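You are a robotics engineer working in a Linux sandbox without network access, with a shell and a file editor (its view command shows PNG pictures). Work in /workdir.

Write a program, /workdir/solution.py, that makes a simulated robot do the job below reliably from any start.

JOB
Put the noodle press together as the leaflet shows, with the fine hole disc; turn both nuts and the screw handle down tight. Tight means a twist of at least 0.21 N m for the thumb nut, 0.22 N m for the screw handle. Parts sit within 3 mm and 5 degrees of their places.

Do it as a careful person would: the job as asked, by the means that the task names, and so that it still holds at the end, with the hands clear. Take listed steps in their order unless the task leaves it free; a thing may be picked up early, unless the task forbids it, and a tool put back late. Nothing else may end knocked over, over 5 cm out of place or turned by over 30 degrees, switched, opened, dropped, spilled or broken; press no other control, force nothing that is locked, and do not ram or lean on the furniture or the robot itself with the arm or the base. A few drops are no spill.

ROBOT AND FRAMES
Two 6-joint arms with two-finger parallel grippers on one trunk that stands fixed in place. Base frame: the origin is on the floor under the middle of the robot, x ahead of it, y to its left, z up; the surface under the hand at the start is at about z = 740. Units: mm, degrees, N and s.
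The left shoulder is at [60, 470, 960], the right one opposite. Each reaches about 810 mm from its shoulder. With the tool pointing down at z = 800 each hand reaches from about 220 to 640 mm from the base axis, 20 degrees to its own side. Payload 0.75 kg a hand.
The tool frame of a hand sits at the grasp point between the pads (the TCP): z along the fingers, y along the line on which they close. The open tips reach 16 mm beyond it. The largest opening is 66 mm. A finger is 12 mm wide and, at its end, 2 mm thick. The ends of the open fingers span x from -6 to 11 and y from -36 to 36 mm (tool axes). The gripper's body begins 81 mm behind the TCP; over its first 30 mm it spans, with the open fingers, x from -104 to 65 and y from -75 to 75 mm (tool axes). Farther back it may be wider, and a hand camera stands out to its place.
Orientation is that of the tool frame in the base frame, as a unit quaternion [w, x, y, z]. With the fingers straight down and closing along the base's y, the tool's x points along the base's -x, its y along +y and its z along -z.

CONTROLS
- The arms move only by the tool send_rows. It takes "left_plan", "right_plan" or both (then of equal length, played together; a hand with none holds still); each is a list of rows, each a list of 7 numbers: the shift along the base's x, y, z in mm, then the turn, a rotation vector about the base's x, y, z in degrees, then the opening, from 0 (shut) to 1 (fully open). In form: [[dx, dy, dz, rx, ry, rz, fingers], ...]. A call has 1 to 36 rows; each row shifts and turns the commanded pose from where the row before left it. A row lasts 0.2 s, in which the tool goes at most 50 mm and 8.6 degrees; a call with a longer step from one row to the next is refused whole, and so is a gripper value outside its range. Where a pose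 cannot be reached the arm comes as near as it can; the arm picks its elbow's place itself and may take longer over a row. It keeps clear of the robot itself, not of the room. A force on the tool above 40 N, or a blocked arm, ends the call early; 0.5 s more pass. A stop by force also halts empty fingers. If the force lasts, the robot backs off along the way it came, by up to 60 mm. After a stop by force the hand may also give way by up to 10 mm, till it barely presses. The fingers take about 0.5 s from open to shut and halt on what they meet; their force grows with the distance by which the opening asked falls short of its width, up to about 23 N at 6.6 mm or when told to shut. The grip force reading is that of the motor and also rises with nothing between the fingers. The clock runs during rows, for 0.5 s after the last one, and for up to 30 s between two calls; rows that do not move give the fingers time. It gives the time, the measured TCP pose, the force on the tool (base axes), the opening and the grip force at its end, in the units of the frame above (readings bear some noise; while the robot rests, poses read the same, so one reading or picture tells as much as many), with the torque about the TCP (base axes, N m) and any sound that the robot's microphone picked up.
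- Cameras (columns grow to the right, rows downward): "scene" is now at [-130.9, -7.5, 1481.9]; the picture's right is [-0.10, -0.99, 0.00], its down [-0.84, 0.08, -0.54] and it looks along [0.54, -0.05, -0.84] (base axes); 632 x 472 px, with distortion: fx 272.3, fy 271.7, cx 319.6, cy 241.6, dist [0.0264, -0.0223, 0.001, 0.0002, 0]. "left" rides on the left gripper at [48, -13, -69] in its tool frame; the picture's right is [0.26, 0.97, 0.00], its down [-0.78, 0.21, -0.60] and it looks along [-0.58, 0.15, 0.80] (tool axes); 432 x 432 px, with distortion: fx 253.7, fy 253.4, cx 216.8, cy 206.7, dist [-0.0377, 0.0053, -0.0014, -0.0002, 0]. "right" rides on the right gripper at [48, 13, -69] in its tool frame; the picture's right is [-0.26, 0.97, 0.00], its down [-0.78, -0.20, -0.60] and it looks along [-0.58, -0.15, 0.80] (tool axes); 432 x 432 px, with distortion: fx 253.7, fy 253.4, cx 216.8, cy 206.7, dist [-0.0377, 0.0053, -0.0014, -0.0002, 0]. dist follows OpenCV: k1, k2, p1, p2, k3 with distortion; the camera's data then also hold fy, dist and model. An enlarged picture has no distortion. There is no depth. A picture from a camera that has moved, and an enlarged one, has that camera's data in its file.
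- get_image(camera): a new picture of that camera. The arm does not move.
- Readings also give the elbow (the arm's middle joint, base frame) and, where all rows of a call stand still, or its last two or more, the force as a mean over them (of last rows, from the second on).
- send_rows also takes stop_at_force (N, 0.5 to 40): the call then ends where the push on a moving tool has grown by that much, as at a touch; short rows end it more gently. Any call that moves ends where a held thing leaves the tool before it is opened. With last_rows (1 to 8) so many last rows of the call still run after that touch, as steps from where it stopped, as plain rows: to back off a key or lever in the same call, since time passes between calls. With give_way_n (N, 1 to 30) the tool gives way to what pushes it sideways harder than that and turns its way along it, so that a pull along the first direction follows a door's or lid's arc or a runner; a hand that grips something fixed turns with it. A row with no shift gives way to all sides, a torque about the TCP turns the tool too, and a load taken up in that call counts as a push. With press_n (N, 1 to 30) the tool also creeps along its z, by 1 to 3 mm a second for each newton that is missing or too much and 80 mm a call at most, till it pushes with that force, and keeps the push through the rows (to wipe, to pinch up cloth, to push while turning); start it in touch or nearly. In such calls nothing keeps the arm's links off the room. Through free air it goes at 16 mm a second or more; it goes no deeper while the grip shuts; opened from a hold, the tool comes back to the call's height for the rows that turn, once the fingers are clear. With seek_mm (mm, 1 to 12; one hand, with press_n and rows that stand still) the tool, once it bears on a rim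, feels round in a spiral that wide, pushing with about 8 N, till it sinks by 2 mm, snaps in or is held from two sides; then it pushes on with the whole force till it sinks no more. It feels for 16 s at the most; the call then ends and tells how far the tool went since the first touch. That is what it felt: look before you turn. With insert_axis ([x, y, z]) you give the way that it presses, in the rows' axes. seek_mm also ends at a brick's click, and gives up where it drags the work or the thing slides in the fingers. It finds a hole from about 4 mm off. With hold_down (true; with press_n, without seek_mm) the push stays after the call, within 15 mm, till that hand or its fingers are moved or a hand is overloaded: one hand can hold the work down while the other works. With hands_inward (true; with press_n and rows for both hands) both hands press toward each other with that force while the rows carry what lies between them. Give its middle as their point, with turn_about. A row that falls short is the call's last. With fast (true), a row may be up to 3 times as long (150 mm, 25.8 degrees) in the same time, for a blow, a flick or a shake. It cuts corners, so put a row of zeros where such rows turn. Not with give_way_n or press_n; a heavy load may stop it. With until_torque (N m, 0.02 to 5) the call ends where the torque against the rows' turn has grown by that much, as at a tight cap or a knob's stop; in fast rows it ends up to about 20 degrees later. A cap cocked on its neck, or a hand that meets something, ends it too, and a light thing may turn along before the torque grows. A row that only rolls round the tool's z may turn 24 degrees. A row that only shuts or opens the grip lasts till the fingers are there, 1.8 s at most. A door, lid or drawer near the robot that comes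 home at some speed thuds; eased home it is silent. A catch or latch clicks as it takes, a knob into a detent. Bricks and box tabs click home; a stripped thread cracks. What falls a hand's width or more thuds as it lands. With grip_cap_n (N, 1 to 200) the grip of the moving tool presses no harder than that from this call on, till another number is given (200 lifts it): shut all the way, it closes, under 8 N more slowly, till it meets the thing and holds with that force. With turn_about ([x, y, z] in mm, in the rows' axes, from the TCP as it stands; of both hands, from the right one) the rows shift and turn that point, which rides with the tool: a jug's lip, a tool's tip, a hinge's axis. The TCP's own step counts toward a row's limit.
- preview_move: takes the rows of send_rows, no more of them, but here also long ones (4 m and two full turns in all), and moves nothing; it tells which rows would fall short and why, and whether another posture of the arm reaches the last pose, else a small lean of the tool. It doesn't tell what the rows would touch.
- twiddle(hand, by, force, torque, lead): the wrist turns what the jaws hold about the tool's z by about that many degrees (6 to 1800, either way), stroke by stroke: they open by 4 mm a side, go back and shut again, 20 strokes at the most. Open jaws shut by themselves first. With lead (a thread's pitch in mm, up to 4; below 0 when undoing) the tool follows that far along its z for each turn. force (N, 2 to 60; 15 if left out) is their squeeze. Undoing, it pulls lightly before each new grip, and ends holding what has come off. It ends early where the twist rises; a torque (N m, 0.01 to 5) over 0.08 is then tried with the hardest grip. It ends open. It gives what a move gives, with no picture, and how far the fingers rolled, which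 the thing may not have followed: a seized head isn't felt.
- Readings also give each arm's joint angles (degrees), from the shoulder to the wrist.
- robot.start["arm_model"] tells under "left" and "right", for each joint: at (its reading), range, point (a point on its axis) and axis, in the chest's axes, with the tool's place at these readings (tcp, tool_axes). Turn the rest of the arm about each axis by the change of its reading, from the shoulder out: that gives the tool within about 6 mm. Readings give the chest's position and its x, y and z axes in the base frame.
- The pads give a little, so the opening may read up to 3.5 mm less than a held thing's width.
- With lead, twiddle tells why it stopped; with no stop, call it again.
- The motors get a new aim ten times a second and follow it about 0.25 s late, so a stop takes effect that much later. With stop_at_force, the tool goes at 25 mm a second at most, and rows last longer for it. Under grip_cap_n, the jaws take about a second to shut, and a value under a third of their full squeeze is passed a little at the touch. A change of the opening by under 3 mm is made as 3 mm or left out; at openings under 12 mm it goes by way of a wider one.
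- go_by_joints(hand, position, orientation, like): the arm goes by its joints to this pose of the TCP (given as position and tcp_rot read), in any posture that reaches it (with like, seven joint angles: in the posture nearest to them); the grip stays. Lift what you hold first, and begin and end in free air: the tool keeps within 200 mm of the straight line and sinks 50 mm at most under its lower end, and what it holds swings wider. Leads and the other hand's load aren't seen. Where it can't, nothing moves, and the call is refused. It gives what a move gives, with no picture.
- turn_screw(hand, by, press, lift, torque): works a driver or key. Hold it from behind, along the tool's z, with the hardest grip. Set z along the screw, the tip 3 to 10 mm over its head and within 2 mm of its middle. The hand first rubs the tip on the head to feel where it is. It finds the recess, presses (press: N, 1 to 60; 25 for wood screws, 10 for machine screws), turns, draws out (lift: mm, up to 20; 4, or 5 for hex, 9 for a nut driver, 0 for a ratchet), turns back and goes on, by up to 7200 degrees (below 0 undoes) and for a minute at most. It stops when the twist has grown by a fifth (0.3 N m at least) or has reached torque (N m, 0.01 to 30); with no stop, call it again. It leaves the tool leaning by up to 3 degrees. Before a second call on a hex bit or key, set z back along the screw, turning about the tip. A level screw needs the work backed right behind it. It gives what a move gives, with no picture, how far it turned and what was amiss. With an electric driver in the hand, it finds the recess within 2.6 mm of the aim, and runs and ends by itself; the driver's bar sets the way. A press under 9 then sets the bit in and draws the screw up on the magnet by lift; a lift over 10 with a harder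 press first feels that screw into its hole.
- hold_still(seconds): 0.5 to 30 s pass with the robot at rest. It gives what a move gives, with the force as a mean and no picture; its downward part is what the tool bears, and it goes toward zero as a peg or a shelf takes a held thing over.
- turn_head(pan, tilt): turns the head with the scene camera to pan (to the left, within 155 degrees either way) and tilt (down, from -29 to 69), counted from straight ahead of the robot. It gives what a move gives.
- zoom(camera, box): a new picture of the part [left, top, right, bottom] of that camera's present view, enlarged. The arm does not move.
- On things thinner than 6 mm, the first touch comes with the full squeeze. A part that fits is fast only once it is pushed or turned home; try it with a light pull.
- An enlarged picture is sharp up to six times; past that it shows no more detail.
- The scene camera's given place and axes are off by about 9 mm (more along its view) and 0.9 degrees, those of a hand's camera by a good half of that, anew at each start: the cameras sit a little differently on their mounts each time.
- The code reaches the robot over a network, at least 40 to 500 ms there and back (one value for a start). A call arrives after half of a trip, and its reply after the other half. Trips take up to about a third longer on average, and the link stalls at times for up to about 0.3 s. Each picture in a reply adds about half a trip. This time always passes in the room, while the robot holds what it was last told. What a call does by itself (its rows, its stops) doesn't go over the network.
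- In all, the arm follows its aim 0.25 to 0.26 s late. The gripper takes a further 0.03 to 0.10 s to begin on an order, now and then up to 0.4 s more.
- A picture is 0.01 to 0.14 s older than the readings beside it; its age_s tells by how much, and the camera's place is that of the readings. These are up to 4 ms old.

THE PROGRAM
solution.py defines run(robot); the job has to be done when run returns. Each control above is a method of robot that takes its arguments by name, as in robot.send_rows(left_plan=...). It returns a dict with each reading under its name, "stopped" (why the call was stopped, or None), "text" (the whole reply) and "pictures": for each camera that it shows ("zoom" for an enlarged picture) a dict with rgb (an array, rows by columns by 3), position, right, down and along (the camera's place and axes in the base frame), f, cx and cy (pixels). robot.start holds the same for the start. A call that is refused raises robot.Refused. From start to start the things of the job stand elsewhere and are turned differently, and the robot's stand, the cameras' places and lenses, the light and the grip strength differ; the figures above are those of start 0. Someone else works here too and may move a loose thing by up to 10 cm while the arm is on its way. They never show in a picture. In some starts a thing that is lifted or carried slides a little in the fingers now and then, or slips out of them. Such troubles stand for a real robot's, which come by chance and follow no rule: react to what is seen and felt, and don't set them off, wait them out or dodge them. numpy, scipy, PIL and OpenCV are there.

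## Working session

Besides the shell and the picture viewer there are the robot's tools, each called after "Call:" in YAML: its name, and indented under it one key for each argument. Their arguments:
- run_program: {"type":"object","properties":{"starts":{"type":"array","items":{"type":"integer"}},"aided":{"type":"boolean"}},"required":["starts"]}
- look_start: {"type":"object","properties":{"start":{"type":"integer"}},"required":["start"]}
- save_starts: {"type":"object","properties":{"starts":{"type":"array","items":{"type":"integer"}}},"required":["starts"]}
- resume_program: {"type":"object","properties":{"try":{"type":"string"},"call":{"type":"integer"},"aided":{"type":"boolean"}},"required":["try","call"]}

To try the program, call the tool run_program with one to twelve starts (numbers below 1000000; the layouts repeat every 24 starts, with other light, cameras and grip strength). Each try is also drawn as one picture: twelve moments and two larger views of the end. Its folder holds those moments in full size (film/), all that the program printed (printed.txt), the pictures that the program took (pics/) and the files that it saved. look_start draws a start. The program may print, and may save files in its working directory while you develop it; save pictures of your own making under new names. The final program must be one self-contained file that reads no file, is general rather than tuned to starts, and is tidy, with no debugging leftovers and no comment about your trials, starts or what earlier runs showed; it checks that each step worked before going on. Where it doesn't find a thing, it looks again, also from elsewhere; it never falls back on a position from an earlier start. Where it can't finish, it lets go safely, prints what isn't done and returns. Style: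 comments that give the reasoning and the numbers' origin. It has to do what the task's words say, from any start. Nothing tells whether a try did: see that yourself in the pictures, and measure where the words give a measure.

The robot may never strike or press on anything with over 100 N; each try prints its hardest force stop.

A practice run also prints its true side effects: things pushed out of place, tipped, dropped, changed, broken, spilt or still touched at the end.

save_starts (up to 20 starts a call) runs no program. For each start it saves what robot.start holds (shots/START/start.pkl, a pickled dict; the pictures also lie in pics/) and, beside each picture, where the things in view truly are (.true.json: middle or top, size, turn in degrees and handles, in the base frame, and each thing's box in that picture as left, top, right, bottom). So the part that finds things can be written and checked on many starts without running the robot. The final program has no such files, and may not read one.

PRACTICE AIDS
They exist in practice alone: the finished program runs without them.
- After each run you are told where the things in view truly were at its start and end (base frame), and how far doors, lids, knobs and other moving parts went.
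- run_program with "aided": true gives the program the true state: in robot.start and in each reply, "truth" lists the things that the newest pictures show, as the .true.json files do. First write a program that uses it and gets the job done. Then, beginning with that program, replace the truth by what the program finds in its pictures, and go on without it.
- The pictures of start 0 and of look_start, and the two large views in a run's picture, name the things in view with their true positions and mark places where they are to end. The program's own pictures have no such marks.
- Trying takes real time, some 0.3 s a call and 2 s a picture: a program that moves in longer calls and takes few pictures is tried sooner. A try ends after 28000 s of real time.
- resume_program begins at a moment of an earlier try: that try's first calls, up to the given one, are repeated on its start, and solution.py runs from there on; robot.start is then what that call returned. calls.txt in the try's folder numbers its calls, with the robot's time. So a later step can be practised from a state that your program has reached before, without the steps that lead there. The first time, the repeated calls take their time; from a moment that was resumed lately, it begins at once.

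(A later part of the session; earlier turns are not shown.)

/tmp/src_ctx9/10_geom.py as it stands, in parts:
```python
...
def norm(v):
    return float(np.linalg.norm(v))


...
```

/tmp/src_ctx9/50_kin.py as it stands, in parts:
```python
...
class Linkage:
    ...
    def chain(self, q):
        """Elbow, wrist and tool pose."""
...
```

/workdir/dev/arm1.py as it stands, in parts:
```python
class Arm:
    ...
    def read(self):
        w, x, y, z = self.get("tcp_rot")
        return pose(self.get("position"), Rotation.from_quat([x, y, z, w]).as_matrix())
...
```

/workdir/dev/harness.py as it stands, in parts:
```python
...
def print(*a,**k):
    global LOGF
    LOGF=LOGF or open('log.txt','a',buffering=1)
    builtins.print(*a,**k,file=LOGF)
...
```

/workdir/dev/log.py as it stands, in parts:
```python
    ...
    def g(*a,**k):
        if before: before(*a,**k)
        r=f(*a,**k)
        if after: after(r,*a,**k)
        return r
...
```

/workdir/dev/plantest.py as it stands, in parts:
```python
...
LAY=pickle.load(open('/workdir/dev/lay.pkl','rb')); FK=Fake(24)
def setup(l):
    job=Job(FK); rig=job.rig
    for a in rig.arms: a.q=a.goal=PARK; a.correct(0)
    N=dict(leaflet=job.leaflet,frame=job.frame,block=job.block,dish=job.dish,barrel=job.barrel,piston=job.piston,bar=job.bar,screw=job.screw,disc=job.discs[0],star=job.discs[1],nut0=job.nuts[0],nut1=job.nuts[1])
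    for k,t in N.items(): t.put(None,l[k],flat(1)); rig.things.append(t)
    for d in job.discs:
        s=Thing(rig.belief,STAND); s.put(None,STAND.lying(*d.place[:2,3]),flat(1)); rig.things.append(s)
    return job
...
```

```bash
cd /workdir; awk '/ADVANCED piston/{f=1} f' runs/042_start5/log.txt | grep -v "scene sees" | cut -c1-260 | head -90; grep -E '^\[(30[5-9]|31[0-9]|32[0-9]),' runs/042_start5/readings.txt | cut -c1-260
```

```text
[282 t=406] ADVANCED piston True [ 0.1 -0.4  0.7]
== checkpoint 298 bar t=410 cpu=81
[298 t=410] PICK bar left from [565.4 -81.2 739.9] tilt 50 w 30 back False
    [301] left sees bar     ok sc 0.98 n 311 sur 2.5 d [ 3.2 -0.9 -0.9 -0.1 -0.1  0.1] err [-0.3  1.3  6. ] tilt 0.1/0
    [303] left sees bar     ok sc 0.96 n 350 sur 0.5 d [ 0.3 -0.3 -0.2 -0.2  0.  -0.1] err [-0.2  1.2  6. ] tilt 0.2/0
    settle left in 4: [ 0.1 -0.8  0.1 -0.1 -0.1 -0.2]
    [308] left sees bar     ok sc 0.90 n 365 sur 0.5 d [-0.5  0.2 -0.2 -0.1  0.  -0. ] err [-0.4  1.4  6. ] tilt 0.2/0
[311 t=441]   grasped left 29.8 22.9
  !! stop at call 314 send_rows stopped in row 5 (left hand): the arm was blocked; the commanded pose is now the measured one
[314 t=448] TROUBLE the left hand met something
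Trying again, as the left hand met something.
  !! stop at call 315 send_rows stopped in row 13 (left hand): the force on the tool passed its limit at 40 N (the readings are from after the stop); the commanded pose is now the measured one
[315 t=451] TROUBLE the left hand met something
Trying again, as the left hand met something.
[315 t=451]   PUT ASIDE
[315 t=451] LAY bar [462. 455. 740.]
  !! stop at call 316 send_rows stopped in row 10 (left hand): the force on the tool passed its limit at 40 N (the readings are from after the stop); the commanded pose is now the measured one
[316 t=454] TROUBLE the left hand met something
[316 t=454] SETDOWN bar
  !! stop at call 317 send_rows stopped in row 11 (left hand): the force on the tool passed its limit at 40 N (the readings are from after the stop); the commanded pose is now the measured one
[317 t=457] TROUBLE the left hand met something
Trying again, as the left hand met something.
  !! stop at call 318 send_rows stopped in row 10 (left hand): the force on the tool passed its limit at 40 N (the readings are from after the stop); the commanded pose is now the measured one
[318 t=460] TROUBLE the left hand met something
Trying again, as the left hand met something.
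  !! stop at call 319 send_rows stopped in row 10 (left hand): the force on the tool passed its limit at 40 N (the readings are from after the stop); the commanded pose is now the measured one
[319 t=462] TROUBLE the left hand met something
Trying again, as the left hand met something.
[319 t=462]   PUT ASIDE
[319 t=462] LAY bar [462. 455. 740.]
  !! stop at call 320 send_rows stopped in row 11 (left hand): the arm was blocked; the commanded pose is now the measured one
[320 t=465] TROUBLE the left hand met something
[320 t=465] SETDOWN bar
  !! stop at call 321 send_rows stopped in row 8 (left hand): the force on the tool passed its limit at 40 N (the readings are from after the stop); the commanded pose is now the measured one
[321 t=467] TROUBLE the left hand met something
Trying again, as the left hand met something.
  !! stop at call 322 send_rows stopped in row 8 (left hand): the force on the tool passed its limit at 40 N (the readings are from after the stop); the commanded pose is now the measured one
[322 t=469] TROUBLE the left hand met something
Trying again, as the left hand met something.
  !! stop at call 323 send_rows stopped in row 8 (left hand): the force on the tool passed its limit at 40 N (the readings are from after the stop); the commanded pose is now the measured one
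[323 t=472] TROUBLE the left hand met something
Trying again, as the left hand met something.
[323 t=472]   PUT ASIDE
[323 t=472] LAY bar [462. 455. 740.]
  !! stop at call 324 send_rows stopped in row 35 (left hand): the force on the tool passed its limit at 40 N (the readings are from after the stop); the commanded pose is now the measured one
[324 t=479] TROUBLE the left hand met something
[324 t=479] SETDOWN bar
    push short [-0.3 -1.5 -0.9] [1.1, -2.1, -2.1]
    push short [-0.4 -1.6 -1.1] [0.7, -2.6, -0.6]
    push short [ 0.1 -2.  -1.4] [1.5, -1.3, -0.9]
    push short [-0.  -2.1 -0.5] [1.1, -1.6, -1.1]
    push short [-0.  -2.3 -0.4] [1.9, -2.3, -1.0]
    push short [ 0.8 -3.1 -0.3] [0.7, -1.8, -1.6]
    push short [ 0.3 -2.6 -0.7] [1.5, -1.9, -2.1]
    push short [ 0.7 -3.  -1.1] [1.0, -1.9, -1.3]
    push short [ 0.4 -2.9 -1.5] [1.0, -1.6, -0.9]
[335 t=503]   let go bar None tilt 49.7 tool None
[338 t=509]   FORGET bar [390.4  68.8 791.9]
== checkpoint 354 bar t=515 cpu=91
[354 t=515] PICK bar left from [398.2  60.  740. ] tilt 10 w 30 back False
    [358] left sees bar     ok sc 0.99 n 324 sur 0.9 d [ 1.2 -0.3 -1.3 -0.  -0.  -0.1] err [-2.4  0.8  6.1] tilt 0.0/0
    [360] left sees bar     ok sc 0.99 n 325 sur 0.1 d [ 0.1 -0.3 -0.  -0.1 -0.   0. ] err [-2.3  0.7  6.1] tilt 0.0/0
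    settle left in 2: [-0.   0.3 -0.  -0.1 -0.1 -0.1]
    [363] left sees bar     ok sc 1.00 n 326 sur 0.5 d [ 0.2 -0.2 -0.5 -0.   0.   0. ] err [-2.2  0.6  6.1] tilt 0.0/0
[366 t=545]   grasped left 29.8 23.3
    [368] left sees bar     ok sc 0.95 n 328 sur 0.1 d [-0.  -0.5 -0.  -0.5 -0.1 -0.1] err [-1.9  1.6  5.7] tilt 0.7/1
[368 t=547]   picked 29.8 23.0 in hand [-0.9  0.2  0.2  0.2 -0.6  0.1]
[368 t=547] BRING bar
    [370] left sees bar     ok sc 0.91 n 326 sur 4.3 d [-0.1 -0.3 -2.2 -0.3  0.2  0. ] err [-5.   2.   5.4] tilt 0.6/1
    [371] left sees frame   ok sc 0.88 n 92 sur 2.2 d [-2.   2.1 -0.3  0.3  0.3  0.3] err [-4.5  2.1 -0. ] tilt 0.0/0
    [373] left sees frame   ok sc 0.96 n 107 sur 0.5 d [-0.2  0.3 -0.2  0.1  0.1 -0.1] err [-4.3  2.  -0. ] tilt 0.1/0
    settle left in 2: [-0.2 -0.4  0.7 -0.  -0.1  0. ]
    [376] left sees frame   ok sc 0.97 n 107 sur 0.1 d [-0.1  0.1 -0.2  0.   0.  -0.1] err [-4.2  1.9 -0. ] tilt 0.1/0
    [376] left sees bar     ok sc 0.88 n 328 sur 0.4 d [ 0.1  0.2 -0.3  0.1  0.  -0. ] err [-4.7  1.9  5. ] tilt 0.2/1
    settle left in 1: [ 0.2 -0.1  0.2 -0.   0.1 -0.2]
    [378] left sees frame   ok sc 0.95 n 109 sur 0.1 d [-0.1 -0.1 -0.1  0.   0.  -0. ] err [-4.3  1.9 -0. ] tilt 0.1/0
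    [378] left sees bar     ok sc 0.90 n 328 sur 0.1 d [ 0.   0.1 -0.1  0.   0.   0. ] err [-4.4  2.4  5.8] tilt 0.1/0
    settle left in 2: [-0.4 -0.1 -0.7 -0.1  0.1  0.1]
    [381] left sees frame   ok sc 0.97 n 104 sur 0.2 d [-0.2  0.1 -0.2  0.   0.  -0. ] err [-4.3  1.8 -0. ] tilt 0.1/0
    [381] left sees bar     ok sc 0.89 n 328 sur 0.0 d [ 0.   0.1 -0.1  0.   0.   0. ] err [-4.6  2.4  5.6] tilt 0.1/0
    settle left in 3: [-0.5  0.3 -0.5 -0.   0.  -0.2]
    [385] left sees frame   ok sc 0.96 n 112 sur 0.1 d [ 0.2 -0.1  0.1  0.   0.  -0. ] err [-4.2  1.8 -0. ] tilt 0.1/0
    [385] left sees bar     ok sc 0.89 n 328 sur 0.0 d [ 0.  0. -0. -0.  0.  0.] err [-4.4  2.   5.5] tilt 0.1/0
    settle left in 1: [ 0.1 -0.3  0.5 -0.1  0.1 -0.1]
    [387] left sees frame   ok sc 0.95 n 107 sur 0.0 d [-0.   0.1 -0.1  0.   0.  -0. ] err [-4.2  1.8 -0. ] tilt 0.1/0
    [387] left sees bar     ok sc 0.90 n 328 sur 0.0 d [-0.  0. -0.  0.  0. -0.] err [-4.3  2.5  5.4] tilt 0.1/0
[387 t=582]   lined [-0.2  0.8 -0.7  0.  -0.2  0.1]
    push short [ 0.  -0.3 -1. ] [0.7, -1.2, -0.4]
    push short [ 0.  -0.3 -0.2] [1.0, -0.1, -1.5]
    push short [ 0.4 -0.4 -1.2] [-0.5, 0.3, 4.5]
[305, 429.5, "left", 13, [550.1, -66.9, 776.5], [46.2, 66.3, 0.0, 48.5, 21.3, 14.6, -27.8], [-3.3, 2.2, 3.3], [0.12, 0.14, -0.07], 43.7, 0.1, null]
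[306, 432.8, "left", 13, [548.6, -64.3, 775.2], [46.2, 65.8, 0.0, 49.6, 20.5, 14.4, -27.6], [-9.6, 8.4, 4.2], [0.08, 0.08, -0.03], 43.7, 0.0, null]
[307, 436.1, "left", 13, [549.9, -64.7, 776.1], [46.1, 66.0, 0.0, 49.1, 20.5, 14.8, -27.1], [-7.3, 6.1, 4.1], [0.16, 0.1, -0.06], 43.7, 0.0, null]
[309, 438.1, "left", 5, [549.8, -64.9, 760.5], [46.1, 68.0, 0.0, 48.1, 21.9, 13.8, -28.5], [-9.6, 8.6, 5.3], [0.09, 0.15, -0.08], 43.7, 0.1, null]
[310, 439.4, "left", 2, [549.3, -65.5, 760.5], [46.2, 68.1, 0.0, 47.9, 21.7, 13.8, -28.4], [-11.3, 9.6, 7.2], [0.0, 0.1, 0.0], 29.8, 22.8, null]
[311, 440.8, "left", 4, [549.4, -65.6, 760.5], [46.2, 68.1, 0.0, 47.9, 21.7, 13.8, -28.3], [-10.6, 9.3, 4.9], [-0.08, 0.05, -0.02], 29.8, 22.9, null]
[312, 443.5, "left", 10, [544.0, -61.0, 760.8], [46.3, 66.5, 0.0, 50.2, 19.4, 14.6, -26.1], [17.7, -14.3, -15.5], [-0.26, -0.19, 0.07], 29.8, 22.8, null]
[313, 445.5, "left", 7, [545.4, -62.6, 767.6], [46.2, 66.3, 0.0, 49.2, 19.2, 16.0, -25.7], [5.8, -4.8, -16.7], [-0.03, -0.07, 0.06], 29.8, 23.1, null]
[314, 447.6, "left", 5, [546.2, -62.4, 767.4], [46.2, 66.3, 0.0, 49.3, 19.0, 15.6, -25.3], [1.3, -1.4, -3.6], [0.05, -0.12, 0.06], 29.8, 23.3, "stopped in row 5 (left hand): the arm was blocked; the commanded pose is now the measured one"]
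[315, 450.7, "left", 36, [548.7, -40.3, 761.2], [44.6, 64.9, 0.0, 51.0, 17.2, 20.4, -23.8], [-9.2, 9.5, 0.9], [0.17, 0.18, -0.02], 29.8, 23.0, "stopped in row 13 (left hand): the force on the tool passed its limit at 40 N (the readings are from after the stop)
[316, 454.1, "left", 36, [544.4, -38.2, 761.2], [44.7, 64.4, 0.0, 50.9, 14.9, 23.0, -21.7], [-1.9, 1.6, -0.7], [0.0, 0.14, -0.07], 29.8, 23.1, "stopped in row 10 (left hand): the force on the tool passed its limit at 40 N (the readings are from after the stop)
[317, 457.0, "left", 25, [501.4, -21.2, 762.0], [46.1, 59.9, 0.0, 54.6, 10.8, 36.5, -16.9], [-7.5, 7.6, -0.6], [0.29, 0.21, -0.03], 29.8, 23.4, "stopped in row 11 (left hand): the force on the tool passed its limit at 40 N (the readings are from after the stop
[318, 459.5, "left", 36, [512.8, 7.5, 761.3], [43.6, 59.3, 0.0, 54.6, 10.0, 41.6, -16.0], [-7.5, 9.4, -0.1], [0.21, 0.11, -0.01], 29.8, 23.3, "stopped in row 10 (left hand): the force on the tool passed its limit at 40 N (the readings are from after the stop);
[319, 462.1, "left", 36, [516.3, 33.9, 761.6], [41.5, 58.4, 0.0, 54.9, 9.6, 46.9, -15.2], [-3.6, 3.1, -1.6], [0.27, 0.19, -0.07], 29.8, 22.4, "stopped in row 10 (left hand): the force on the tool passed its limit at 40 N (the readings are from after the stop);
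[320, 465.1, "left", 36, [509.9, 40.9, 764.8], [41.4, 58.3, 0.0, 53.6, 9.1, 52.0, -14.9], [3.9, -3.7, -2.6], [0.2, 0.2, -0.04], 29.8, 22.9, "stopped in row 11 (left hand): the arm was blocked; the commanded pose is now the measured one"]
[321, 467.2, "left", 18, [482.1, 46.1, 760.4], [43.3, 57.3, 0.0, 55.5, 6.4, 56.7, -11.7], [-5.8, 4.6, -1.8], [0.24, 0.15, 0.01], 29.8, 22.8, "stopped in row 8 (left hand): the force on the tool passed its limit at 40 N (the readings are from after the stop); t
[322, 469.4, "left", 35, [486.6, 76.7, 760.0], [40.7, 56.2, 0.0, 57.4, 6.5, 60.1, -11.4], [-7.1, 5.8, -2.3], [0.2, 0.19, -0.05], 29.8, 23.2, "stopped in row 8 (left hand): the force on the tool passed its limit at 40 N (the readings are from after the stop); t
[323, 471.7, "left", 34, [488.7, 101.8, 758.6], [38.7, 55.3, 0.0, 59.2, 6.4, 62.4, -11.1], [-2.5, 1.9, -2.1], [0.19, 0.24, 0.01], 29.8, 22.7, "stopped in row 8 (left hand): the force on the tool passed its limit at 40 N (the readings are from after the stop); 
[324, 479.3, "left", 36, [497.0, 430.9, 844.2], [-13.1, 38.5, 0.0, 88.3, 44.2, 80.0, -130.8], [-2.3, 0.4, -2.4], [0.06, 0.03, -0.03], 29.8, 22.7, "stopped in row 35 (left hand): the force on the tool passed its limit at 40 N (the readings are from after the st
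[325, 487.3, "left", 36, [415.5, 86.8, 1010.6], [46.0, 38.2, 0.0, 41.9, 3.0, 101.4, -12.6], [-11.3, 11.7, -10.6], [-0.1, -0.06, -0.01], 29.8, 23.0, null]
[326, 491.3, "left", 17, [390.9, 58.4, 911.0], [51.5, 37.7, 0.0, 61.9, -0.7, 79.9, -2.9], [2.0, -2.0, -1.2], [0.2, 0.15, -0.02], 29.8, 23.1, null]
[327, 494.2, "left", 11, [389.5, 64.7, 863.9], [51.2, 38.2, 0.0, 70.3, -0.8, 69.9, -2.3], [1.1, -2.1, -2.1], [0.26, 0.15, -0.05], 29.8, 22.9, null]
[328, 495.2, "left", 2, [389.6, 64.8, 859.1], [51.2, 38.5, 0.0, 70.7, -0.8, 69.2, -2.3], [0.7, -2.6, -0.6], [0.26, 0.13, -0.01], 29.8, 23.2, null]
[329, 496.3, "left", 2, [389.1, 65.2, 854.4], [51.2, 38.7, 0.0, 71.3, -0.8, 68.4, -2.3], [1.5, -1.3, -0.9], [0.2, 0.21, 0.01], 29.8, 22.6, null]
```

View /workdir/runs/042_start5/film.png

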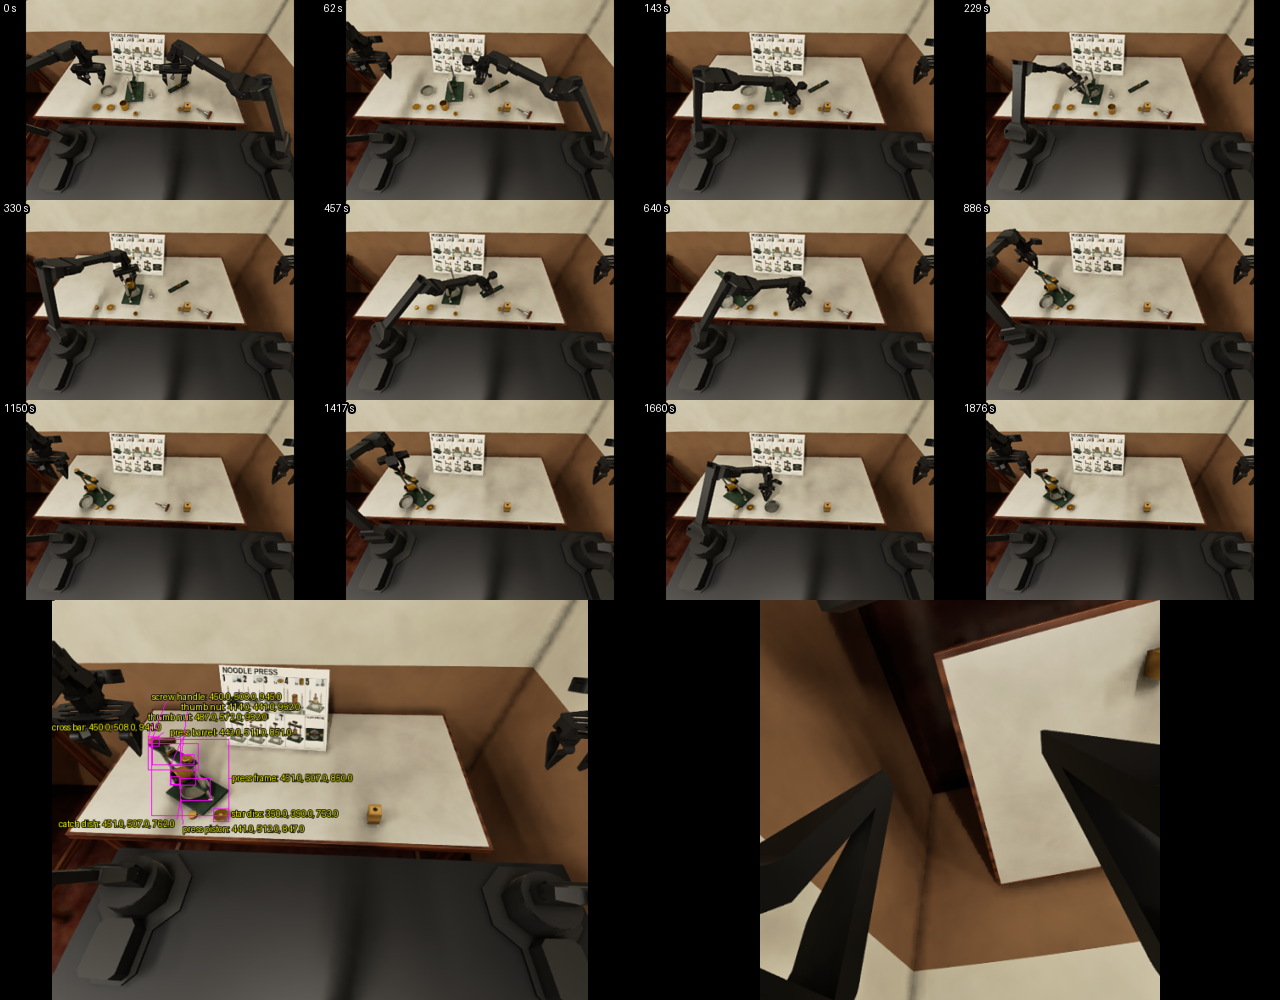

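```bash
cd /workdir && cat dev/lifts.py; cat src/50_kin.py; cat > dev/lifts2.py <<'EOF'
__name__='x'
exec(open('/workdir/dev/plantest.py').read())
import re,json
job=setup(LAY[0]); A={a.hand:a for a in job.rig.arms}; out=[]
for d in sorted(glob.glob('/workdir/runs/03[2-9]_*')+glob.glob('/workdir/runs/04*')):
    if not os.path.exists(d+'/readings.txt'): continue
    R={r[0]:r for r in map(json.loads,open(d+'/readings.txt'))}; L=open(d+'/log.txt').read()
    for m in re.finditer(r'\[(\d+) t=\d+\] PICK bar (\w+)',L):
        n=int(m[1]); g=[k for k in sorted(R) if n<k<n+25 and R[k][2]==m[2] and R[k][8]<31 and R[k][9]>15]
        if len(g)<3: continue
        a=A[m[2]]; q=np.delete(R[g[1]][5],2)*a.link.mirror; e,w,t=a.link.chain(q); h=lambda p:norm((p-a.link.shoulder)[:2])
        seq=[R[k] for k in range(g[1]+1,g[1]+5) if k in R and R[k][2]==m[2]]
        out.append((h(t[:3,3]),'%s %s q1 %.0f q2 %.0f q4 %.0f elbow %.0f wrist %.0f tcp %.0f  z'%(os.path.basename(d),m[2][0],q[1],q[2],q[4],h(e),h(w),h(t[:3,3])),[ '%.0f%s'%(r[4][2]-R[g[1]][4][2],'!' if r[10] else '') for r in seq],'dq1',['%.1f'%(r[5][1]-R[g[1]][5][1]) for r in seq[:3]], 'F',seq[0][6]))
for o in sorted(out,key=rating)[-45:]: print(*o[1:])
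EOF
python dev/lifts2.py
```

```text
import json,re,glob,sys,numpy as np
for d in sorted(glob.glob('runs/%s_start*'%sys.argv[1])):
    R={}
    for l in open(d+'/readings.txt'):
        r=json.loads(l); R[r[0]]=r
    name=None
    for l in open(d+'/log.txt'):
        m=re.match(r'\[(\d+) t=\d+\] PICK (\S+( nut)?)',l)
        if m: name=m[2]
        m=re.match(r'\[(\d+) t=\d+\]   picked',l)
        if m and name in sys.argv[2:]:
            n=int(m[1]); ks=[k for k in sorted(R) if k<=n]; k=ks[-1]; a,b=R[ks[-2]],R[k]; c=R[[k for k in sorted(R) if k>n][0]]
            sh=np.array([60,470 if b[2]=='left' else -470]); 
            print(d[9:],name,n,'reach %.0f'%np.linalg.norm(b[4][:2]-sh),'elbow',b[5][3],'dz %.1f'%(b[4][2]-a[4][2]),b[6],'| next',c[4],c[6],(c[10] or '')[:40])
# ---------------------------------------------------------------- kinematics

class Linkage:
    """Closed-form kinematics of one arm. The left arm mirrors the right; its three roll angles are negated."""

    def __init__(self, start, hand):
        model = start["arm_model"][hand]
        points = np.array(model["point"], float)
        self.mirror = np.array([1, 1, 1, 1, 1, 1] if hand == "right" else [-1, 1, 1, -1, 1, -1], float)
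        self.shoulder = points[1] + start["chest position"]
        upper = points[3] - points[1]
        self.upper, self.fore = norm(upper), norm(points[5] - points[3])
        self.tool = norm(model["tcp"] - points[5])
        self.crank = np.degrees(np.arctan2(norm(upper[:2]), upper[2])) - model["at"][1]
        self.limits = np.delete(np.array(model["range"], float), 2, 0)

    def chain(self, q):
        """Elbow, wrist and tool pose."""
        waist = rot((0, 0, q[0]))
        elbow = self.shoulder + waist @ rot((0, q[1] + self.crank, 0)) @ UP * self.upper
        turn = waist @ rot((0, q[1] + q[2], 0))
        wrist = elbow + turn[:, 2] * self.fore
        turn = turn @ rot((0, 0, q[3])) @ rot((0, q[4], 0)) @ rot((0, 0, q[5]))
        return elbow, wrist, pose(wrist + turn[:, 2] * self.tool, turn)

    def forward(self, q):
        return self.chain(q)[2]

    def inverse(self, tool, near=None):
        """The elbow-up joint angles, with the wrist bent forward; None where the arm is too short."""
        x, y, z = tool[:3, 3] - tool[:3, 2] * self.tool - self.shoulder
        out, span = np.hypot(x, y), np.sqrt(x * x + y * y + z * z)
        bend = (span ** 2 - self.upper ** 2 - self.fore ** 2) / (2 * self.upper * self.fore)
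        if abs(bend) > 1:
            return None
        bend = np.arccos(bend)
        lean = np.arctan2(out, z) - np.arctan2(self.fore * np.sin(bend), self.upper + self.fore * np.cos(bend))
        q = np.degrees([np.arctan2(y, x), lean, bend, 0, 0, 0]) + (0, -self.crank, self.crank, 0, 0, 0)
        rest = (rot((0, 0, q[0])) @ rot((0, q[1] + q[2], 0))).T @ tool[:3, :3]
        q[3:] = np.degrees([np.arctan2(rest[1, 2], rest[0, 2]), np.arccos(np.clip(rest[2, 2], -1, 1)),
                            np.arctan2(rest[2, 1], -rest[2, 0])])
        if near is not None:
            q[5] = near[5] + wrap(q[5] - near[5])
        return q


034_start0 r q1 32 q2 106 q4 44 elbow 211 wrist 411 tcp 403  z ['21', '245'] dq1 ['-2.5', '-8.6'] F [-1.2, -1.0, -9.9]
042_start52 r q1 32 q2 106 q4 43 elbow 210 wrist 408 tcp 403  z ['18', '246'] dq1 ['-2.6', '-9.5'] F [1.0, -1.1, -10.9]
038_start4 r q1 32 q2 106 q4 43 elbow 210 wrist 409 tcp 403  z ['19', '246'] dq1 ['-2.6', '-10.5'] F [-0.4, -0.3, -11.3]
042_start50 r q1 50 q2 76 q4 88 elbow 269 wrist 511 tcp 411  z ['17', '245', '382'] dq1 ['-2.1', '-16.7', '-19.6'] F [10.1, 3.8, -10.1]
041_start0 r q1 33 q2 104 q4 45 elbow 214 wrist 418 tcp 411  z ['21', '466', '334'] dq1 ['-2.8', '-21.3', '-21.6'] F [0.2, -0.3, -10.4]
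034_start6 r q1 35 q2 100 q4 46 elbow 222 wrist 431 tcp 424  z ['18', '248'] dq1 ['-2.4', '-15.5'] F [-1.2, -0.6, -11.3]
042_start54 r q1 35 q2 100 q4 46 elbow 221 wrist 431 tcp 425  z ['19', '246'] dq1 ['-2.5', '-14.4'] F [-1.5, -0.6, -10.8]
038_start6 r q1 35 q2 100 q4 47 elbow 222 wrist 432 tcp 425  z ['19', '343', '245'] dq1 ['-2.6', '-9.7', '-13.6'] F [-0.5, 0.2, -10.4]
038_start5 r q1 32 q2 108 q4 31 elbow 209 wrist 402 tcp 434  z ['19', '40'] dq1 ['-2.7', '20.4'] F [-0.1, 0.4, -11.2]
034_start5 l q1 31 q2 106 q4 92 elbow 205 wrist 411 tcp 458  z ['2', '1', '1'] dq1 ['0.8', '0.5', '0.7'] F [3.1, 0.6, 4.1]
040_start9 r q1 40 q2 90 q4 50 elbow 240 wrist 469 tcp 467  z ['17', '25', '43'] dq1 ['-2.0', '-3.0', '-10.1'] F [-0.8, -0.4, -10.4]
041_start3 l q1 39 q2 90 q4 50 elbow 236 wrist 469 tcp 470  z ['17', '339'] dq1 ['-1.9', '-25.3'] F [-2.3, -0.4, -10.7]
040_start9 r q1 41 q2 89 q4 51 elbow 242 wrist 472 tcp 470  z ['28!', '27', '360'] dq1 ['-3.2', '-3.2', '-65.7'] F [4.1, 0.5, 0.8]
041_start3 r q1 40 q2 91 q4 48 elbow 237 wrist 466 tcp 473  z ['16', '25', '333'] dq1 ['-1.7', '-2.8', '-19.1'] F [-0.1, 0.3, -9.7]
042_start56 r q1 42 q2 87 q4 52 elbow 243 wrist 477 tcp 473  z ['17', '25', '247'] dq1 ['-2.0', '-2.9', '-19.0'] F [3.2, 1.1, -9.9]
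042_start27 r q1 38 q2 94 q4 43 elbow 233 wrist 455 tcp 475  z ['16', '26', '43'] dq1 ['-2.1', '-3.2', '10.0'] F [1.8, -0.2, -11.4]
034_start3 r q1 40 q2 90 q4 48 elbow 239 wrist 469 tcp 476  z ['16', '43'] dq1 ['-1.7', '18.2'] F [-0.7, 0.0, -10.9]
038_start8 r q1 41 q2 87 q4 52 elbow 243 wrist 479 tcp 477  z ['16', '25', '247'] dq1 ['-1.8', '-2.9', '-19.0'] F [-0.2, -0.4, -11.0]
042_start35 r q1 44 q2 83 q4 56 elbow 250 wrist 490 tcp 480  z ['18', '42'] dq1 ['-1.9', '2.8'] F [-0.7, -0.9, -10.3]
038_start35 r q1 44 q2 82 q4 57 elbow 252 wrist 494 tcp 483  z ['19', '43'] dq1 ['-2.0', '2.5'] F [-1.1, -0.4, -11.0]
041_start9 l q1 43 q2 83 q4 55 elbow 247 wrist 490 tcp 487  z ['19', '370', '326'] dq1 ['-1.9', '-7.4', '-4.4'] F [2.7, -0.1, -10.0]
034_start5 l q1 19 q2 76 q4 75 elbow 155 wrist 453 tcp 493  z ['-22'] dq1 ['1.0'] F [-4.8, 2.1, -5.2]
038_start35 l q1 45 q2 81 q4 56 elbow 254 wrist 498 tcp 494  z ['18', '316', '246'] dq1 ['-1.9', '-11.8', '-20.5'] F [-0.1, 0.9, -10.9]
042_start35 l q1 45 q2 81 q4 56 elbow 254 wrist 498 tcp 494  z ['18', '319', '247'] dq1 ['-1.9', '-11.8', '-20.5'] F [-0.1, 0.0, -9.7]
038_start33 l q1 49 q2 72 q4 59 elbow 265 wrist 523 tcp 522  z ['19', '248', '248'] dq1 ['-2.1', '-23.5', '-23.6'] F [2.4, -4.0, -10.3]
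041_start9 r q1 49 q2 72 q4 59 elbow 265 wrist 523 tcp 524  z ['17', '25', '345'] dq1 ['-1.9', '-2.5', '-38.0'] F [-0.6, 0.2, -10.1]
038_start33 r q1 54 q2 62 q4 71 elbow 277 wrist 548 tcp 527  z ['17', '48'] dq1 ['-1.2', '-3.4'] F [1.9, 1.0, -9.8]
038_start33 r q1 47 q2 77 q4 52 elbow 259 wrist 509 tcp 530  z ['14', '35!', '36', '355'] dq1 ['-1.6', '-3.8', '-3.8'] F [6.1, 2.5, -10.3]
038_start5 l q1 49 q2 71 q4 58 elbow 266 wrist 525 tcp 530  z ['16', '28', '299'] dq1 ['-1.4', '-2.9', '-15.0'] F [0.7, 0.1, -10.3]
040_start9 r q1 50 q2 69 q4 61 elbow 268 wrist 530 tcp 530  z ['15', '27', '238'] dq1 ['-1.7', '-2.6', '-32.9'] F [-0.5, 0.4, -9.6]
034_start9 r q1 50 q2 69 q4 61 elbow 269 wrist 530 tcp 531  z ['16', '46'] dq1 ['-1.7', '1.2'] F [3.0, 2.4, -10.6]
042_start5 l q1 45 q2 81 q4 43 elbow 254 wrist 498 tcp 537  z ['18', '248'] dq1 ['-2.1', '-41.1'] F [3.3, -2.9, -10.1]
034_start9 l q1 56 q2 58 q4 66 elbow 282 wrist 556 tcp 556  z ['19', '247'] dq1 ['-1.4', '-31.8'] F [0.3, -0.1, -10.2]
041_start0 l q1 50 q2 69 q4 51 elbow 268 wrist 530 tcp 564  z ['14', '23', '338'] dq1 ['-1.3', '-2.4', '-5.0'] F [2.8, -2.3, -10.3]
041_start0 l q1 50 q2 69 q4 51 elbow 269 wrist 531 tcp 566  z ['14', '25', '82!'] dq1 ['-1.4', '-2.3', '-7.5'] F [0.7, -0.6, -11.9]
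041_start7 l q1 48 q2 73 q4 46 elbow 263 wrist 521 tcp 568  z ['13', '26', '366'] dq1 ['-1.5', '-2.7', '-10.1'] F [2.5, -2.2, -10.3]
042_start27 l q1 55 q2 61 q4 58 elbow 279 wrist 550 tcp 576  z ['16', '25', '274'] dq1 ['-1.4', '-2.6', '-21.3'] F [-1.0, 1.2, -10.4]
038_start10 r q1 52 q2 67 q4 49 elbow 273 wrist 536 tcp 579  z ['14', '24', '246'] dq1 ['-1.6', '-2.5', '-37.1'] F [-0.5, -0.5, -10.3]
034_start3 l q1 54 q2 62 q4 53 elbow 279 wrist 548 tcp 584  z ['13', '248'] dq1 ['-1.3', '-33.2'] F [3.7, -4.3, -11.3]
038_start2 r q1 56 q2 70 q4 46 elbow 282 wrist 524 tcp 613  z ['11', '23', '305'] dq1 ['-1.9', '-2.9', '-22.1'] F [10.2, 7.3, -11.9]
034_start2 r q1 59 q2 54 q4 54 elbow 288 wrist 563 tcp 614  z ['1', '1!', '4!'] dq1 ['-0.6', '-2.4', '-8.0'] F [21.7, 7.2, -12.5]
042_start50 r q1 55 q2 66 q4 45 elbow 280 wrist 537 tcp 614  z ['9', '26', '39!'] dq1 ['-1.5', '-2.9', '-3.3'] F [10.7, 6.6, -11.2]
038_start5 r q1 53 q2 66 q4 30 elbow 276 wrist 538 tcp 641  z ['0', '2', '2!', '1!'] dq1 ['-0.4', '-0.5', '-0.5'] F [3.9, 3.2, -13.3]
034_start5 l q1 64 q2 51 q4 24 elbow 296 wrist 567 tcp 700  z ['2', '1!', '-1!'] dq1 ['-1.2', '-3.9', '-5.7'] F [17.0, -16.2, -12.3]
042_start5 l q1 68 q2 48 q4 14 elbow 301 wrist 570 tcp 725  z ['0', '7', '7!', '1!'] dq1 ['-1.6', '-1.8', '-1.8'] F [17.7, -14.3, -15.5]
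```

```bash
cd /workdir && awk '/ADVANCED piston/{f=1} f' runs/042_start50/log.txt | grep -v "scene sees .* ok" | cut -c1-230 | head -130; grep -E '^\[(41[0-9]|42[0-9]|46[0-9]|47[0-9]),' runs/042_start50/readings.txt | cut -c1-230
```

```text
[379 t=666] ADVANCED piston True [0.6 0.4 1.5]
== checkpoint 395 bar t=674 cpu=168
[395 t=674] PICK bar right from [ 616.7 -209.7  740. ] tilt 40 w 28 back False
    [398] right sees bar     ok sc 0.78 n 311 sur 0.9 d [ 2.3  0.4  0.2  0.2 -0.1  0.2] err [-0.9 -2.5  6.1] tilt 0.1/0
    [400] right sees bar     ok sc 0.73 n 404 sur 0.3 d [ 0.3 -0.1 -0.1  0.   0.2  0.1] err [-0.6 -2.5  6.1] tilt 0.2/0
    settle right in 6: [ 0.3 -1.  -0.1 -0.1  0.2 -0. ]
    [407] right sees bar     ok sc 0.84 n 424 sur 1.9 d [ 0.7 -0.3  0.1  0.1  0.3 -0.2] err [-0.  -2.6  6.1] tilt 0.3/0
    settle right in 5: [ 0.6 -0.6  0.1 -0.2  0.2  0.1]
    [413] right sees bar     ok sc 0.84 n 424 sur 0.9 d [ 0.2  0.2 -0.   0.1  0.3 -0. ] err [ 0.2 -2.4  6.1] tilt 0.5/0
    settle right in 1: [ 0.4  0.5  0.1  0.1 -0.3  0. ]
    [415] right sees bar     ok sc 0.86 n 424 sur 0.5 d [-0.1 -0.   0.   0.1  0.2 -0. ] err [ 0.3 -2.5  6.1] tilt 0.6/0
[418 t=731]   grasped right 25.7 25.9
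    [421] right sees bar     ok sc 0.88 n 405 sur 0.1 d [0.1 0.1 0.4 0.4 0.2 0.2] err [ 0.4 -1.9  6.7] tilt 0.8/1
[421 t=735]   picked 25.7 25.8 in hand [ 2.7 -0.4  0.2 -0.1  0.8 -0.1]
[421 t=735] BRING bar
  !! stop at call 422 send_rows stopped in row 8 (right hand): the arm was blocked; the commanded pose is now the measured one
[422 t=738] TROUBLE the right hand met something
Trying again, as the right hand met something.
  !! stop at call 423 send_rows stopped in row 6 (right hand): the force on the tool passed its limit at 40 N (the readings are from after the stop); the commanded pose is now the measured one
[423 t=740] TROUBLE the right hand met something
Trying again, as the right hand met something.
[423 t=740]   PUT ASIDE
[423 t=740] LAY bar [ 466. -420.  740.]
    [425] right sees bar     ok sc 0.77 n 410 sur 9.1 d [-0.9 -1.3 -0.9 -3.9  3.1 -0. ] err [-2.7 -1.1  7.4] tilt 6.8/9
    push short [-0.8 -0.1 -4.9] [0.5, 2.6, 3.3]
[427 t=749]   let go bar None tilt 0.4 tool None
    [431] right sees bar     ok sc 0.80 n 371 sur 0.2 d [-0.5 -0.1  0.2  0.1 -0.1  0.7] err [-2.4 -1.9  6.1] tilt 0.0/0
== checkpoint 447 bar t=760 cpu=170
[447 t=760] PICK bar right from [ 467.2 -420.2  740. ] tilt 40 w 28 back False
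    [450] right sees bar     ok sc 0.83 n 298 sur 0.3 d [-0.5  0.1  0.3  0.  -0.1  0.2] err [-2.1 -2.1  6.1] tilt 0.1/0
    [452] right sees bar     ok sc 0.78 n 403 sur 0.2 d [ 0.1  0.2  0.1  0.1 -0.1  0.1] err [-2.1 -2.1  6.1] tilt 0.1/0
    settle right in 2: [-0.6 -0.5  0.  -0.   0.4 -0. ]
    [455] right sees bar     ok sc 0.83 n 422 sur 0.9 d [-0.2 -0.4  0.3  0.2 -0.1 -0.1] err [-2.3 -2.4  6.2] tilt 0.2/0
    settle right in 1: [ 0.4 -0.5  0.5 -0.2 -0.2 -0.1]
    [457] right sees bar     ok sc 0.83 n 423 sur 0.4 d [-0.   0.1 -0.1  0.1 -0.1 -0. ] err [-2.4 -2.4  6.1] tilt 0.2/0
    settle right in 1: [ 0.4  0.3 -0.1  0.1  0.2  0.1]
    [459] right sees bar     ok sc 0.82 n 422 sur 0.7 d [ 0.2  0.2 -0.2  0.1 -0.1 -0.1] err [-2.2 -2.2  6.1] tilt 0.3/0
[462 t=795]   grasped right 25.7 25.9
    [464] right sees bar     ok sc 0.73 n 400 sur 0.4 d [ 0.8 -0.   0.3  0.2  0.1 -0.4] err [-1.7 -1.8  6.6] tilt 1.0/1
[464 t=797]   picked 25.7 25.8 in hand [ 1.8 -0.5  0.8  0.4  0.2 -0.2]
[464 t=797] BRING bar
    [468] right sees bar     ok sc 0.82 n 401 sur 0.3 d [-0.   0.1 -0.   0.   0.3  0.3] err [0.5 0.7 5.8] tilt 3.7/2
    [469] right sees frame   ok sc 0.68 n 151 sur 0.6 d [-1.5  0.2 -0.8  0.   0.1  0.2] err [ 0.6 -0.   0.2] tilt 0.1/0
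  !! stop at call 470 send_rows stopped in row 3 (right hand): the force on the tool passed its limit at 40 N (the readings are from after the stop); the commanded pose is now the measured one
[470 t=822] TROUBLE the right hand met something
Trying again, as the right hand met something.
  !! stop at call 471 send_rows stopped in row 11 (right hand): the force on the tool passed its limit at 40 N (the readings are from after the stop); the commanded pose is now the measured one
[471 t=825] TROUBLE the right hand met something
Trying again, as the right hand met something.
  !! stop at call 472 send_rows stopped in row 9 (right hand): the held thing left the tool; the commanded pose is now the measured one
[472 t=828]   FORGET bar [415.5 -47.2 996.3]
[472 t=828] TROUBLE a thing slipped out of the fingers
Trying again, as a thing slipped out of the fingers.
    [489] scene sees frame   NO sc 0.09 n 527 sur 5.1 d [-0.7 -3.  -0.4  0.   0.  -0.3] err [-23.4  60.    0.2] tilt 0.1/0
    [489] scene sees first nut NO sc 0.18 n 41 sur 0.0 d [-0.2 -0.1 -0.1  0.  -0.  -0. ] err [ 0.4 -2.5  1.9] tilt 0.0/0
== checkpoint 489 bar t=833 cpu=181
    [492] left sees frame   NO sc 0.19 n 359 sur 5.7 d [ 0.6 -6.2  0.5 -0.4 -0.1 -0.5] err [-23.4  60.    0.2] tilt 0.1/0
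[492 t=853]   SWEEP bar
    [498] right sees bar     ok sc 0.54 n 98 sur 0.0 d [-0.8  0.2 -0.   0.3  0.2  0.2] err [ -43.1  -41.7 -196.1] tilt 179.7/0
[498 t=866] TURN OVER bar
[498 t=866] PICK bar left from [342.    9.2 762. ] tilt 30 w 30 back False
  !! stop at call 501 send_rows stopped in row 21 (left hand): the force on the tool passed its limit at 49 N (the readings are from after the stop); the commanded pose is now the measured one
[501 t=880] TROUBLE the left hand met something
Trying again, as the left hand met something.
    [517] scene sees frame   NO sc 0.04 n 526 sur 0.1 d [-0.1  0.5  0.  -0.  -0.  -0.1] err [ 5.6 96.   1.2] tilt 0.1/1
    [517] scene sees bar     NO sc 0.19 n 213 sur 3.2 d [ 1.5  1.7 -0.2  2.2  5.   2.9] err [ -12.1   -6.7 -195.1] tilt 179.7/1
    [517] scene sees screw   NO sc 0.24 n 138 sur 2.3 d [-1.7  0.1 -0.6  0.   0.  -0.2] err [ 5.6 17.6 -0.5] tilt 93.0/93
== checkpoint 517 bar t=884 cpu=200
[517 t=884] TURN OVER bar
[517 t=884] PICK bar right from [342.    9.2 762. ] tilt 30 w 30 back False
  !! stop at call 520 send_rows stopped in row 22 (right hand): the force on the tool passed its limit at 40 N (the readings are from after the stop); the commanded pose is now the measured one
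[520 t=912] TROUBLE the right hand met something
Trying again, as the right hand met something.
    [536] scene sees frame   NO sc 0.04 n 524 sur 0.0 d [-0.1  0.1 -0.   0.  -0.  -0.1] err [14.6 86.   1.2] tilt 0.1/1
    [536] scene sees bar     NO sc 0.20 n 212 sur 0.7 d [ 0.9 -0.8  0.6 -0.2 -2.4 -1.2] err [  -4.1  -16.7 -195.1] tilt 179.7/1
== checkpoint 536 bar t=917 cpu=211
[536 t=917] TURN OVER bar
[536 t=917] PICK bar right from [342.    9.2 762. ] tilt 10 w 30 back False
    [539] right sees bar     NO sc 0.15 n 244 sur 3.8 d [-3.  -5.1  1.  -1.1 -1.6 -1.1] err [  -4.1  -51.7 -203.1] tilt 179.7/6
    [540] right sees bar     NO sc 0.20 n 182 sur 8.2 d [25.6 13.6 -0.4  0.2  1.5  6.5] err [  -4.1  -51.7 -203.1] tilt 179.7/6
    [541] right sees bar     NO sc 0.20 n 204 sur 4.3 d [ -5.9 -17.2   2.    3.8   0.1   8.4] err [  -4.1  -51.7 -203.1] tilt 179.7/6
[541 t=939]   FORGET bar [342.    9.2 762. ]
[541 t=939] TROUBLE the bar is not where it was
Trying again, as the bar is not where it was.
    [558] scene sees frame   NO sc 0.09 n 525 sur 0.8 d [-0.   1.6  0.1 -0.  -0.  -0.1] err [25.6 56.   1.2] tilt 0.1/1
== checkpoint 558 bar t=952 cpu=222
[558 t=952] TURN OVER bar
[558 t=952] TROUBLE the bar cannot be turned over
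Trying again, as the bar cannot be turned over.
    [574] scene sees frame   NO sc 0.09 n 508 sur 1.2 d [ 0.2  2.1  0.  -0.1 -0.   0.1] err [25.6 56.   1.2] tilt 0.1/1
== checkpoint 574 bar t=968 cpu=226
[574 t=968] TURN OVER bar
[574 t=968] TROUBLE the bar cannot be turned over
Trying again, as the bar cannot be turned over.
    [589] scene sees frame   NO sc 0.08 n 511 sur 0.4 d [ 0.6  0.9 -0.1 -0.1  0.   0.5] err [25.6 56.   1.2] tilt 0.1/1
== checkpoint 589 bar t=968 cpu=231
[589 t=968] TURN OVER bar
[589 t=968] TROUBLE the bar cannot be turned over
Trying again, as the bar cannot be turned over.
    [604] scene sees frame   NO sc 0.09 n 510 sur 0.5 d [-0.6  1.3  0.1 -0.1 -0.   0.1] err [25.6 56.   1.2] tilt 0.1/1
== checkpoint 604 bar t=968 cpu=236
[604 t=968] TURN OVER bar
[604 t=968] TROUBLE the bar cannot be turned over
[604 t=968] TROUBLE the bar cannot be turned over
Giving up, as the bar cannot be turned over.
Not done: bar, first nut, second nut, screw
haul left 170; pull; pull; dish@1.5; dish@3.6; dish@0.8; [dish]; !241 a thing slipped out of the fingers; [disc]; [barrel]; [piston]; !422 the right hand met something; !423 the right hand met something; lay bar; !470 the right ha
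[604 t=968] END cpu 236 rss 287 pending ['bar', 'first nut', 'second nut', 'screw']
[410, 716.4, "right", 11, [617.4, -212.3, 784.3], [34.4, 53.5, 0.0, 66.2, -44.7, 46.6, 85.9], [-8.1, -4.7, 2.4], [-0.06, -0.05, -0.01], 41.9, 0.1, null]
[411, 719.3, "right", 11, [617.2, -212.6, 784.1], [34.4, 53.4, 0.0, 66.4, -45.0, 46.4, 86.3], [-2.7, -0.8, 2.2], [-0.05, 0.06, -0.16], 41.9, 0.1, null]
[412, 722.3, "right", 11, [615.6, -213.0, 783.5], [34.4, 53.3, 0.0, 66.8, -45.0, 46.3, 86.7], [-8.5, -5.9, 2.6], [0.14, -0.06, 0.09], 41.9, 0.1, null]
[414, 725.9, "right", 11, [616.1, -213.8, 783.5], [34.2, 53.4, 0.0, 66.3, -43.9, 46.7, 85.1], [-6.6, -4.1, 2.7], [-0.1, 0.12, -0.14], 41.9, 0.2, null]
[416, 728.1, "right", 5, [617.5, -213.3, 770.1], [34.2, 55.1, 0.0, 66.0, -45.2, 45.4, 87.1], [-7.1, -4.1, 4.4], [-0.14, 0.1, -0.16], 41.9, 0.4, null]
[417, 729.6, "right", 2, [618.3, -213.9, 769.9], [34.1, 55.1, 0.0, 66.0, -45.4, 45.3, 87.2], [-10.0, -5.8, 6.0], [0.1, 0.03, 0.03], 25.7, 25.8, null]
[418, 731.2, "right", 4, [618.7, -213.8, 769.9], [34.1, 55.2, 0.0, 65.9, -45.5, 45.4, 87.2], [-11.9, -6.2, 4.6], [-0.07, -0.01, -0.04], 25.7, 25.9, null]
[419, 733.4, "right", 7, [613.6, -216.8, 779.3], [34.1, 53.7, 0.0, 66.4, -43.4, 47.4, 85.1], [10.7, 6.6, -11.2], [0.12, -0.11, 0.15], 25.7, 26.5, null]
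[420, 735.0, "right", 4, [619.3, -213.5, 795.8], [34.1, 52.3, 0.0, 66.3, -43.9, 46.9, 84.2], [2.1, 1.9, -9.6], [-0.06, 0.01, -0.06], 25.7, 25.8, null]
[422, 737.9, "right", 36, [599.0, -174.5, 809.2], [37.5, 51.9, 0.0, 62.6, -36.9, 51.5, 72.2], [2.5, 2.7, -3.0], [-0.05, 0.15, -0.13], 25.7, 26.3, "stopped in row 8 (right hand): the arm was blocked; the commanded pose is now the m
[423, 739.8, "right", 28, [586.9, -216.0, 786.0], [34.7, 51.7, 0.0, 66.0, -33.9, 54.5, 67.3], [-5.4, -3.3, -2.7], [-0.06, 0.11, -0.09], 25.8, 26.2, "stopped in row 6 (right hand): the force on the tool passed its limit at 40 N (th
[424, 744.9, "right", 21, [471.7, -414.2, 818.7], [16.8, 47.9, 0.0, 71.5, -19.3, 97.1, 151.0], [3.4, 1.7, -0.2], [-0.11, 0.14, -0.05], 25.7, 25.8, null]
[426, 747.6, "right", 7, [465.0, -416.4, 775.8], [15.5, 47.7, 0.0, 78.8, -16.6, 84.9, 153.3], [10.4, 3.0, -8.5], [-0.11, 0.15, -0.02], 25.7, 26.2, null]
[427, 749.2, "right", 4, [466.1, -418.9, 772.3], [15.2, 47.6, 0.0, 79.3, -16.8, 83.4, 152.6], [0.5, 2.6, 3.3], [0.1, 0.21, -0.21], 25.7, 26.0, null]
[428, 750.8, "right", 4, [465.7, -419.4, 772.1], [15.3, 47.5, 0.0, 79.7, -17.2, 83.1, 152.6], [12.8, 5.5, 3.6], [0.01, 0.18, -0.11], 25.7, 26.3, null]
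[429, 752.1, "right", 2, [465.0, -421.0, 771.2], [15.2, 47.5, 0.0, 80.0, -17.2, 82.9, 152.4], [6.7, 3.3, 1.1], [-0.09, 0.11, -0.04], 39.7, 0.1, null]
[460, 792.2, "right", 5, [466.4, -417.6, 770.7], [16.2, 50.4, 0.0, 75.8, -18.3, 87.9, 152.9], [-10.0, -1.6, 5.6], [-0.12, 0.09, -0.04], 42.5, 0.1, null]
[461, 793.6, "right", 2, [467.2, -418.0, 770.6], [16.1, 50.4, 0.0, 75.8, -18.4, 87.7, 153.0], [-3.4, -0.2, 7.9], [-0.06, 0.19, -0.02], 25.7, 25.6, null]
[462, 795.1, "right", 4, [467.5, -417.8, 770.6], [16.1, 50.5, 0.0, 75.7, -18.4, 87.8, 153.0], [-14.0, -2.9, 7.0], [-0.11, -0.03, 0.01], 25.7, 25.9, null]
[463, 797.2, "right", 6, [465.5, -417.8, 787.7], [16.0, 48.4, 0.0, 76.2, -18.0, 89.6, 151.9], [10.1, 3.8, -10.1], [0.06, -0.19, 0.04], 25.7, 25.8, null]
[465, 805.8, "right", 36, [454.2, -57.7, 1015.9], [46.6, 33.8, 0.0, 50.3, -1.0, 79.8, 42.8], [1.2, 0.8, -9.7], [-0.15, 0.05, 0.01], 25.7, 26.0, null]
[466, 813.8, "right", 36, [340.8, 72.5, 1152.8], [60.5, 30.9, 0.0, 36.1, 6.8, 72.7, -5.9], [-7.4, -11.7, -13.6], [0.16, -0.06, -0.06], 25.7, 25.9, null]
[467, 819.0, "right", 22, [362.7, 108.7, 996.0], [60.6, 38.2, 0.0, 52.8, 7.4, 51.8, -7.2], [14.1, 25.5, -3.6], [-0.22, 0.12, 0.02], 25.7, 26.1, null]
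[470, 821.7, "right", 3, [361.4, 106.1, 968.8], [60.9, 38.1, 0.0, 57.9, 6.6, 47.2, -6.5], [-7.9, -13.7, -7.4], [0.19, -0.1, 0.0], 25.7, 26.2, "stopped in row 3 (right hand): the force on the tool passed its limit at 40 N (the read
[471, 824.7, "right", 36, [350.7, 67.6, 977.2], [59.5, 32.5, 0.0, 64.0, 7.9, 53.1, -6.0], [-5.2, -0.3, -6.2], [-0.12, -0.02, 0.12], 26.3, 25.7, "stopped in row 11 (right hand): the force on the tool passed its limit at 40 N (the r
[472, 827.8, "right", 30, [420.2, -44.2, 1029.9], [48.0, 22.3, 0.0, 69.0, 5.7, 62.4, -4.2], [-0.9, -0.7, -0.8], [0.08, -0.01, -0.01], 0.0, 18.1, "stopped in row 9 (right hand): the held thing left the tool; the commanded pose is n
[473, 829.2, "right", 2, [420.6, -43.5, 1029.9], [48.0, 22.3, 0.0, 69.0, 5.7, 62.1, -4.2], [4.0, 4.4, 2.2], [-0.18, 0.11, 0.03], 12.0, 0.0, null]
[474, 833.2, "right", 16, [280.1, -469.5, 1119.3], [-0.1, -26.0, 0.0, 103.8, 0.3, 100.9, 0.0], [6.0, 0.9, 2.2], [0.04, -0.19, 0.04], 12.0, 0.0, null]
```

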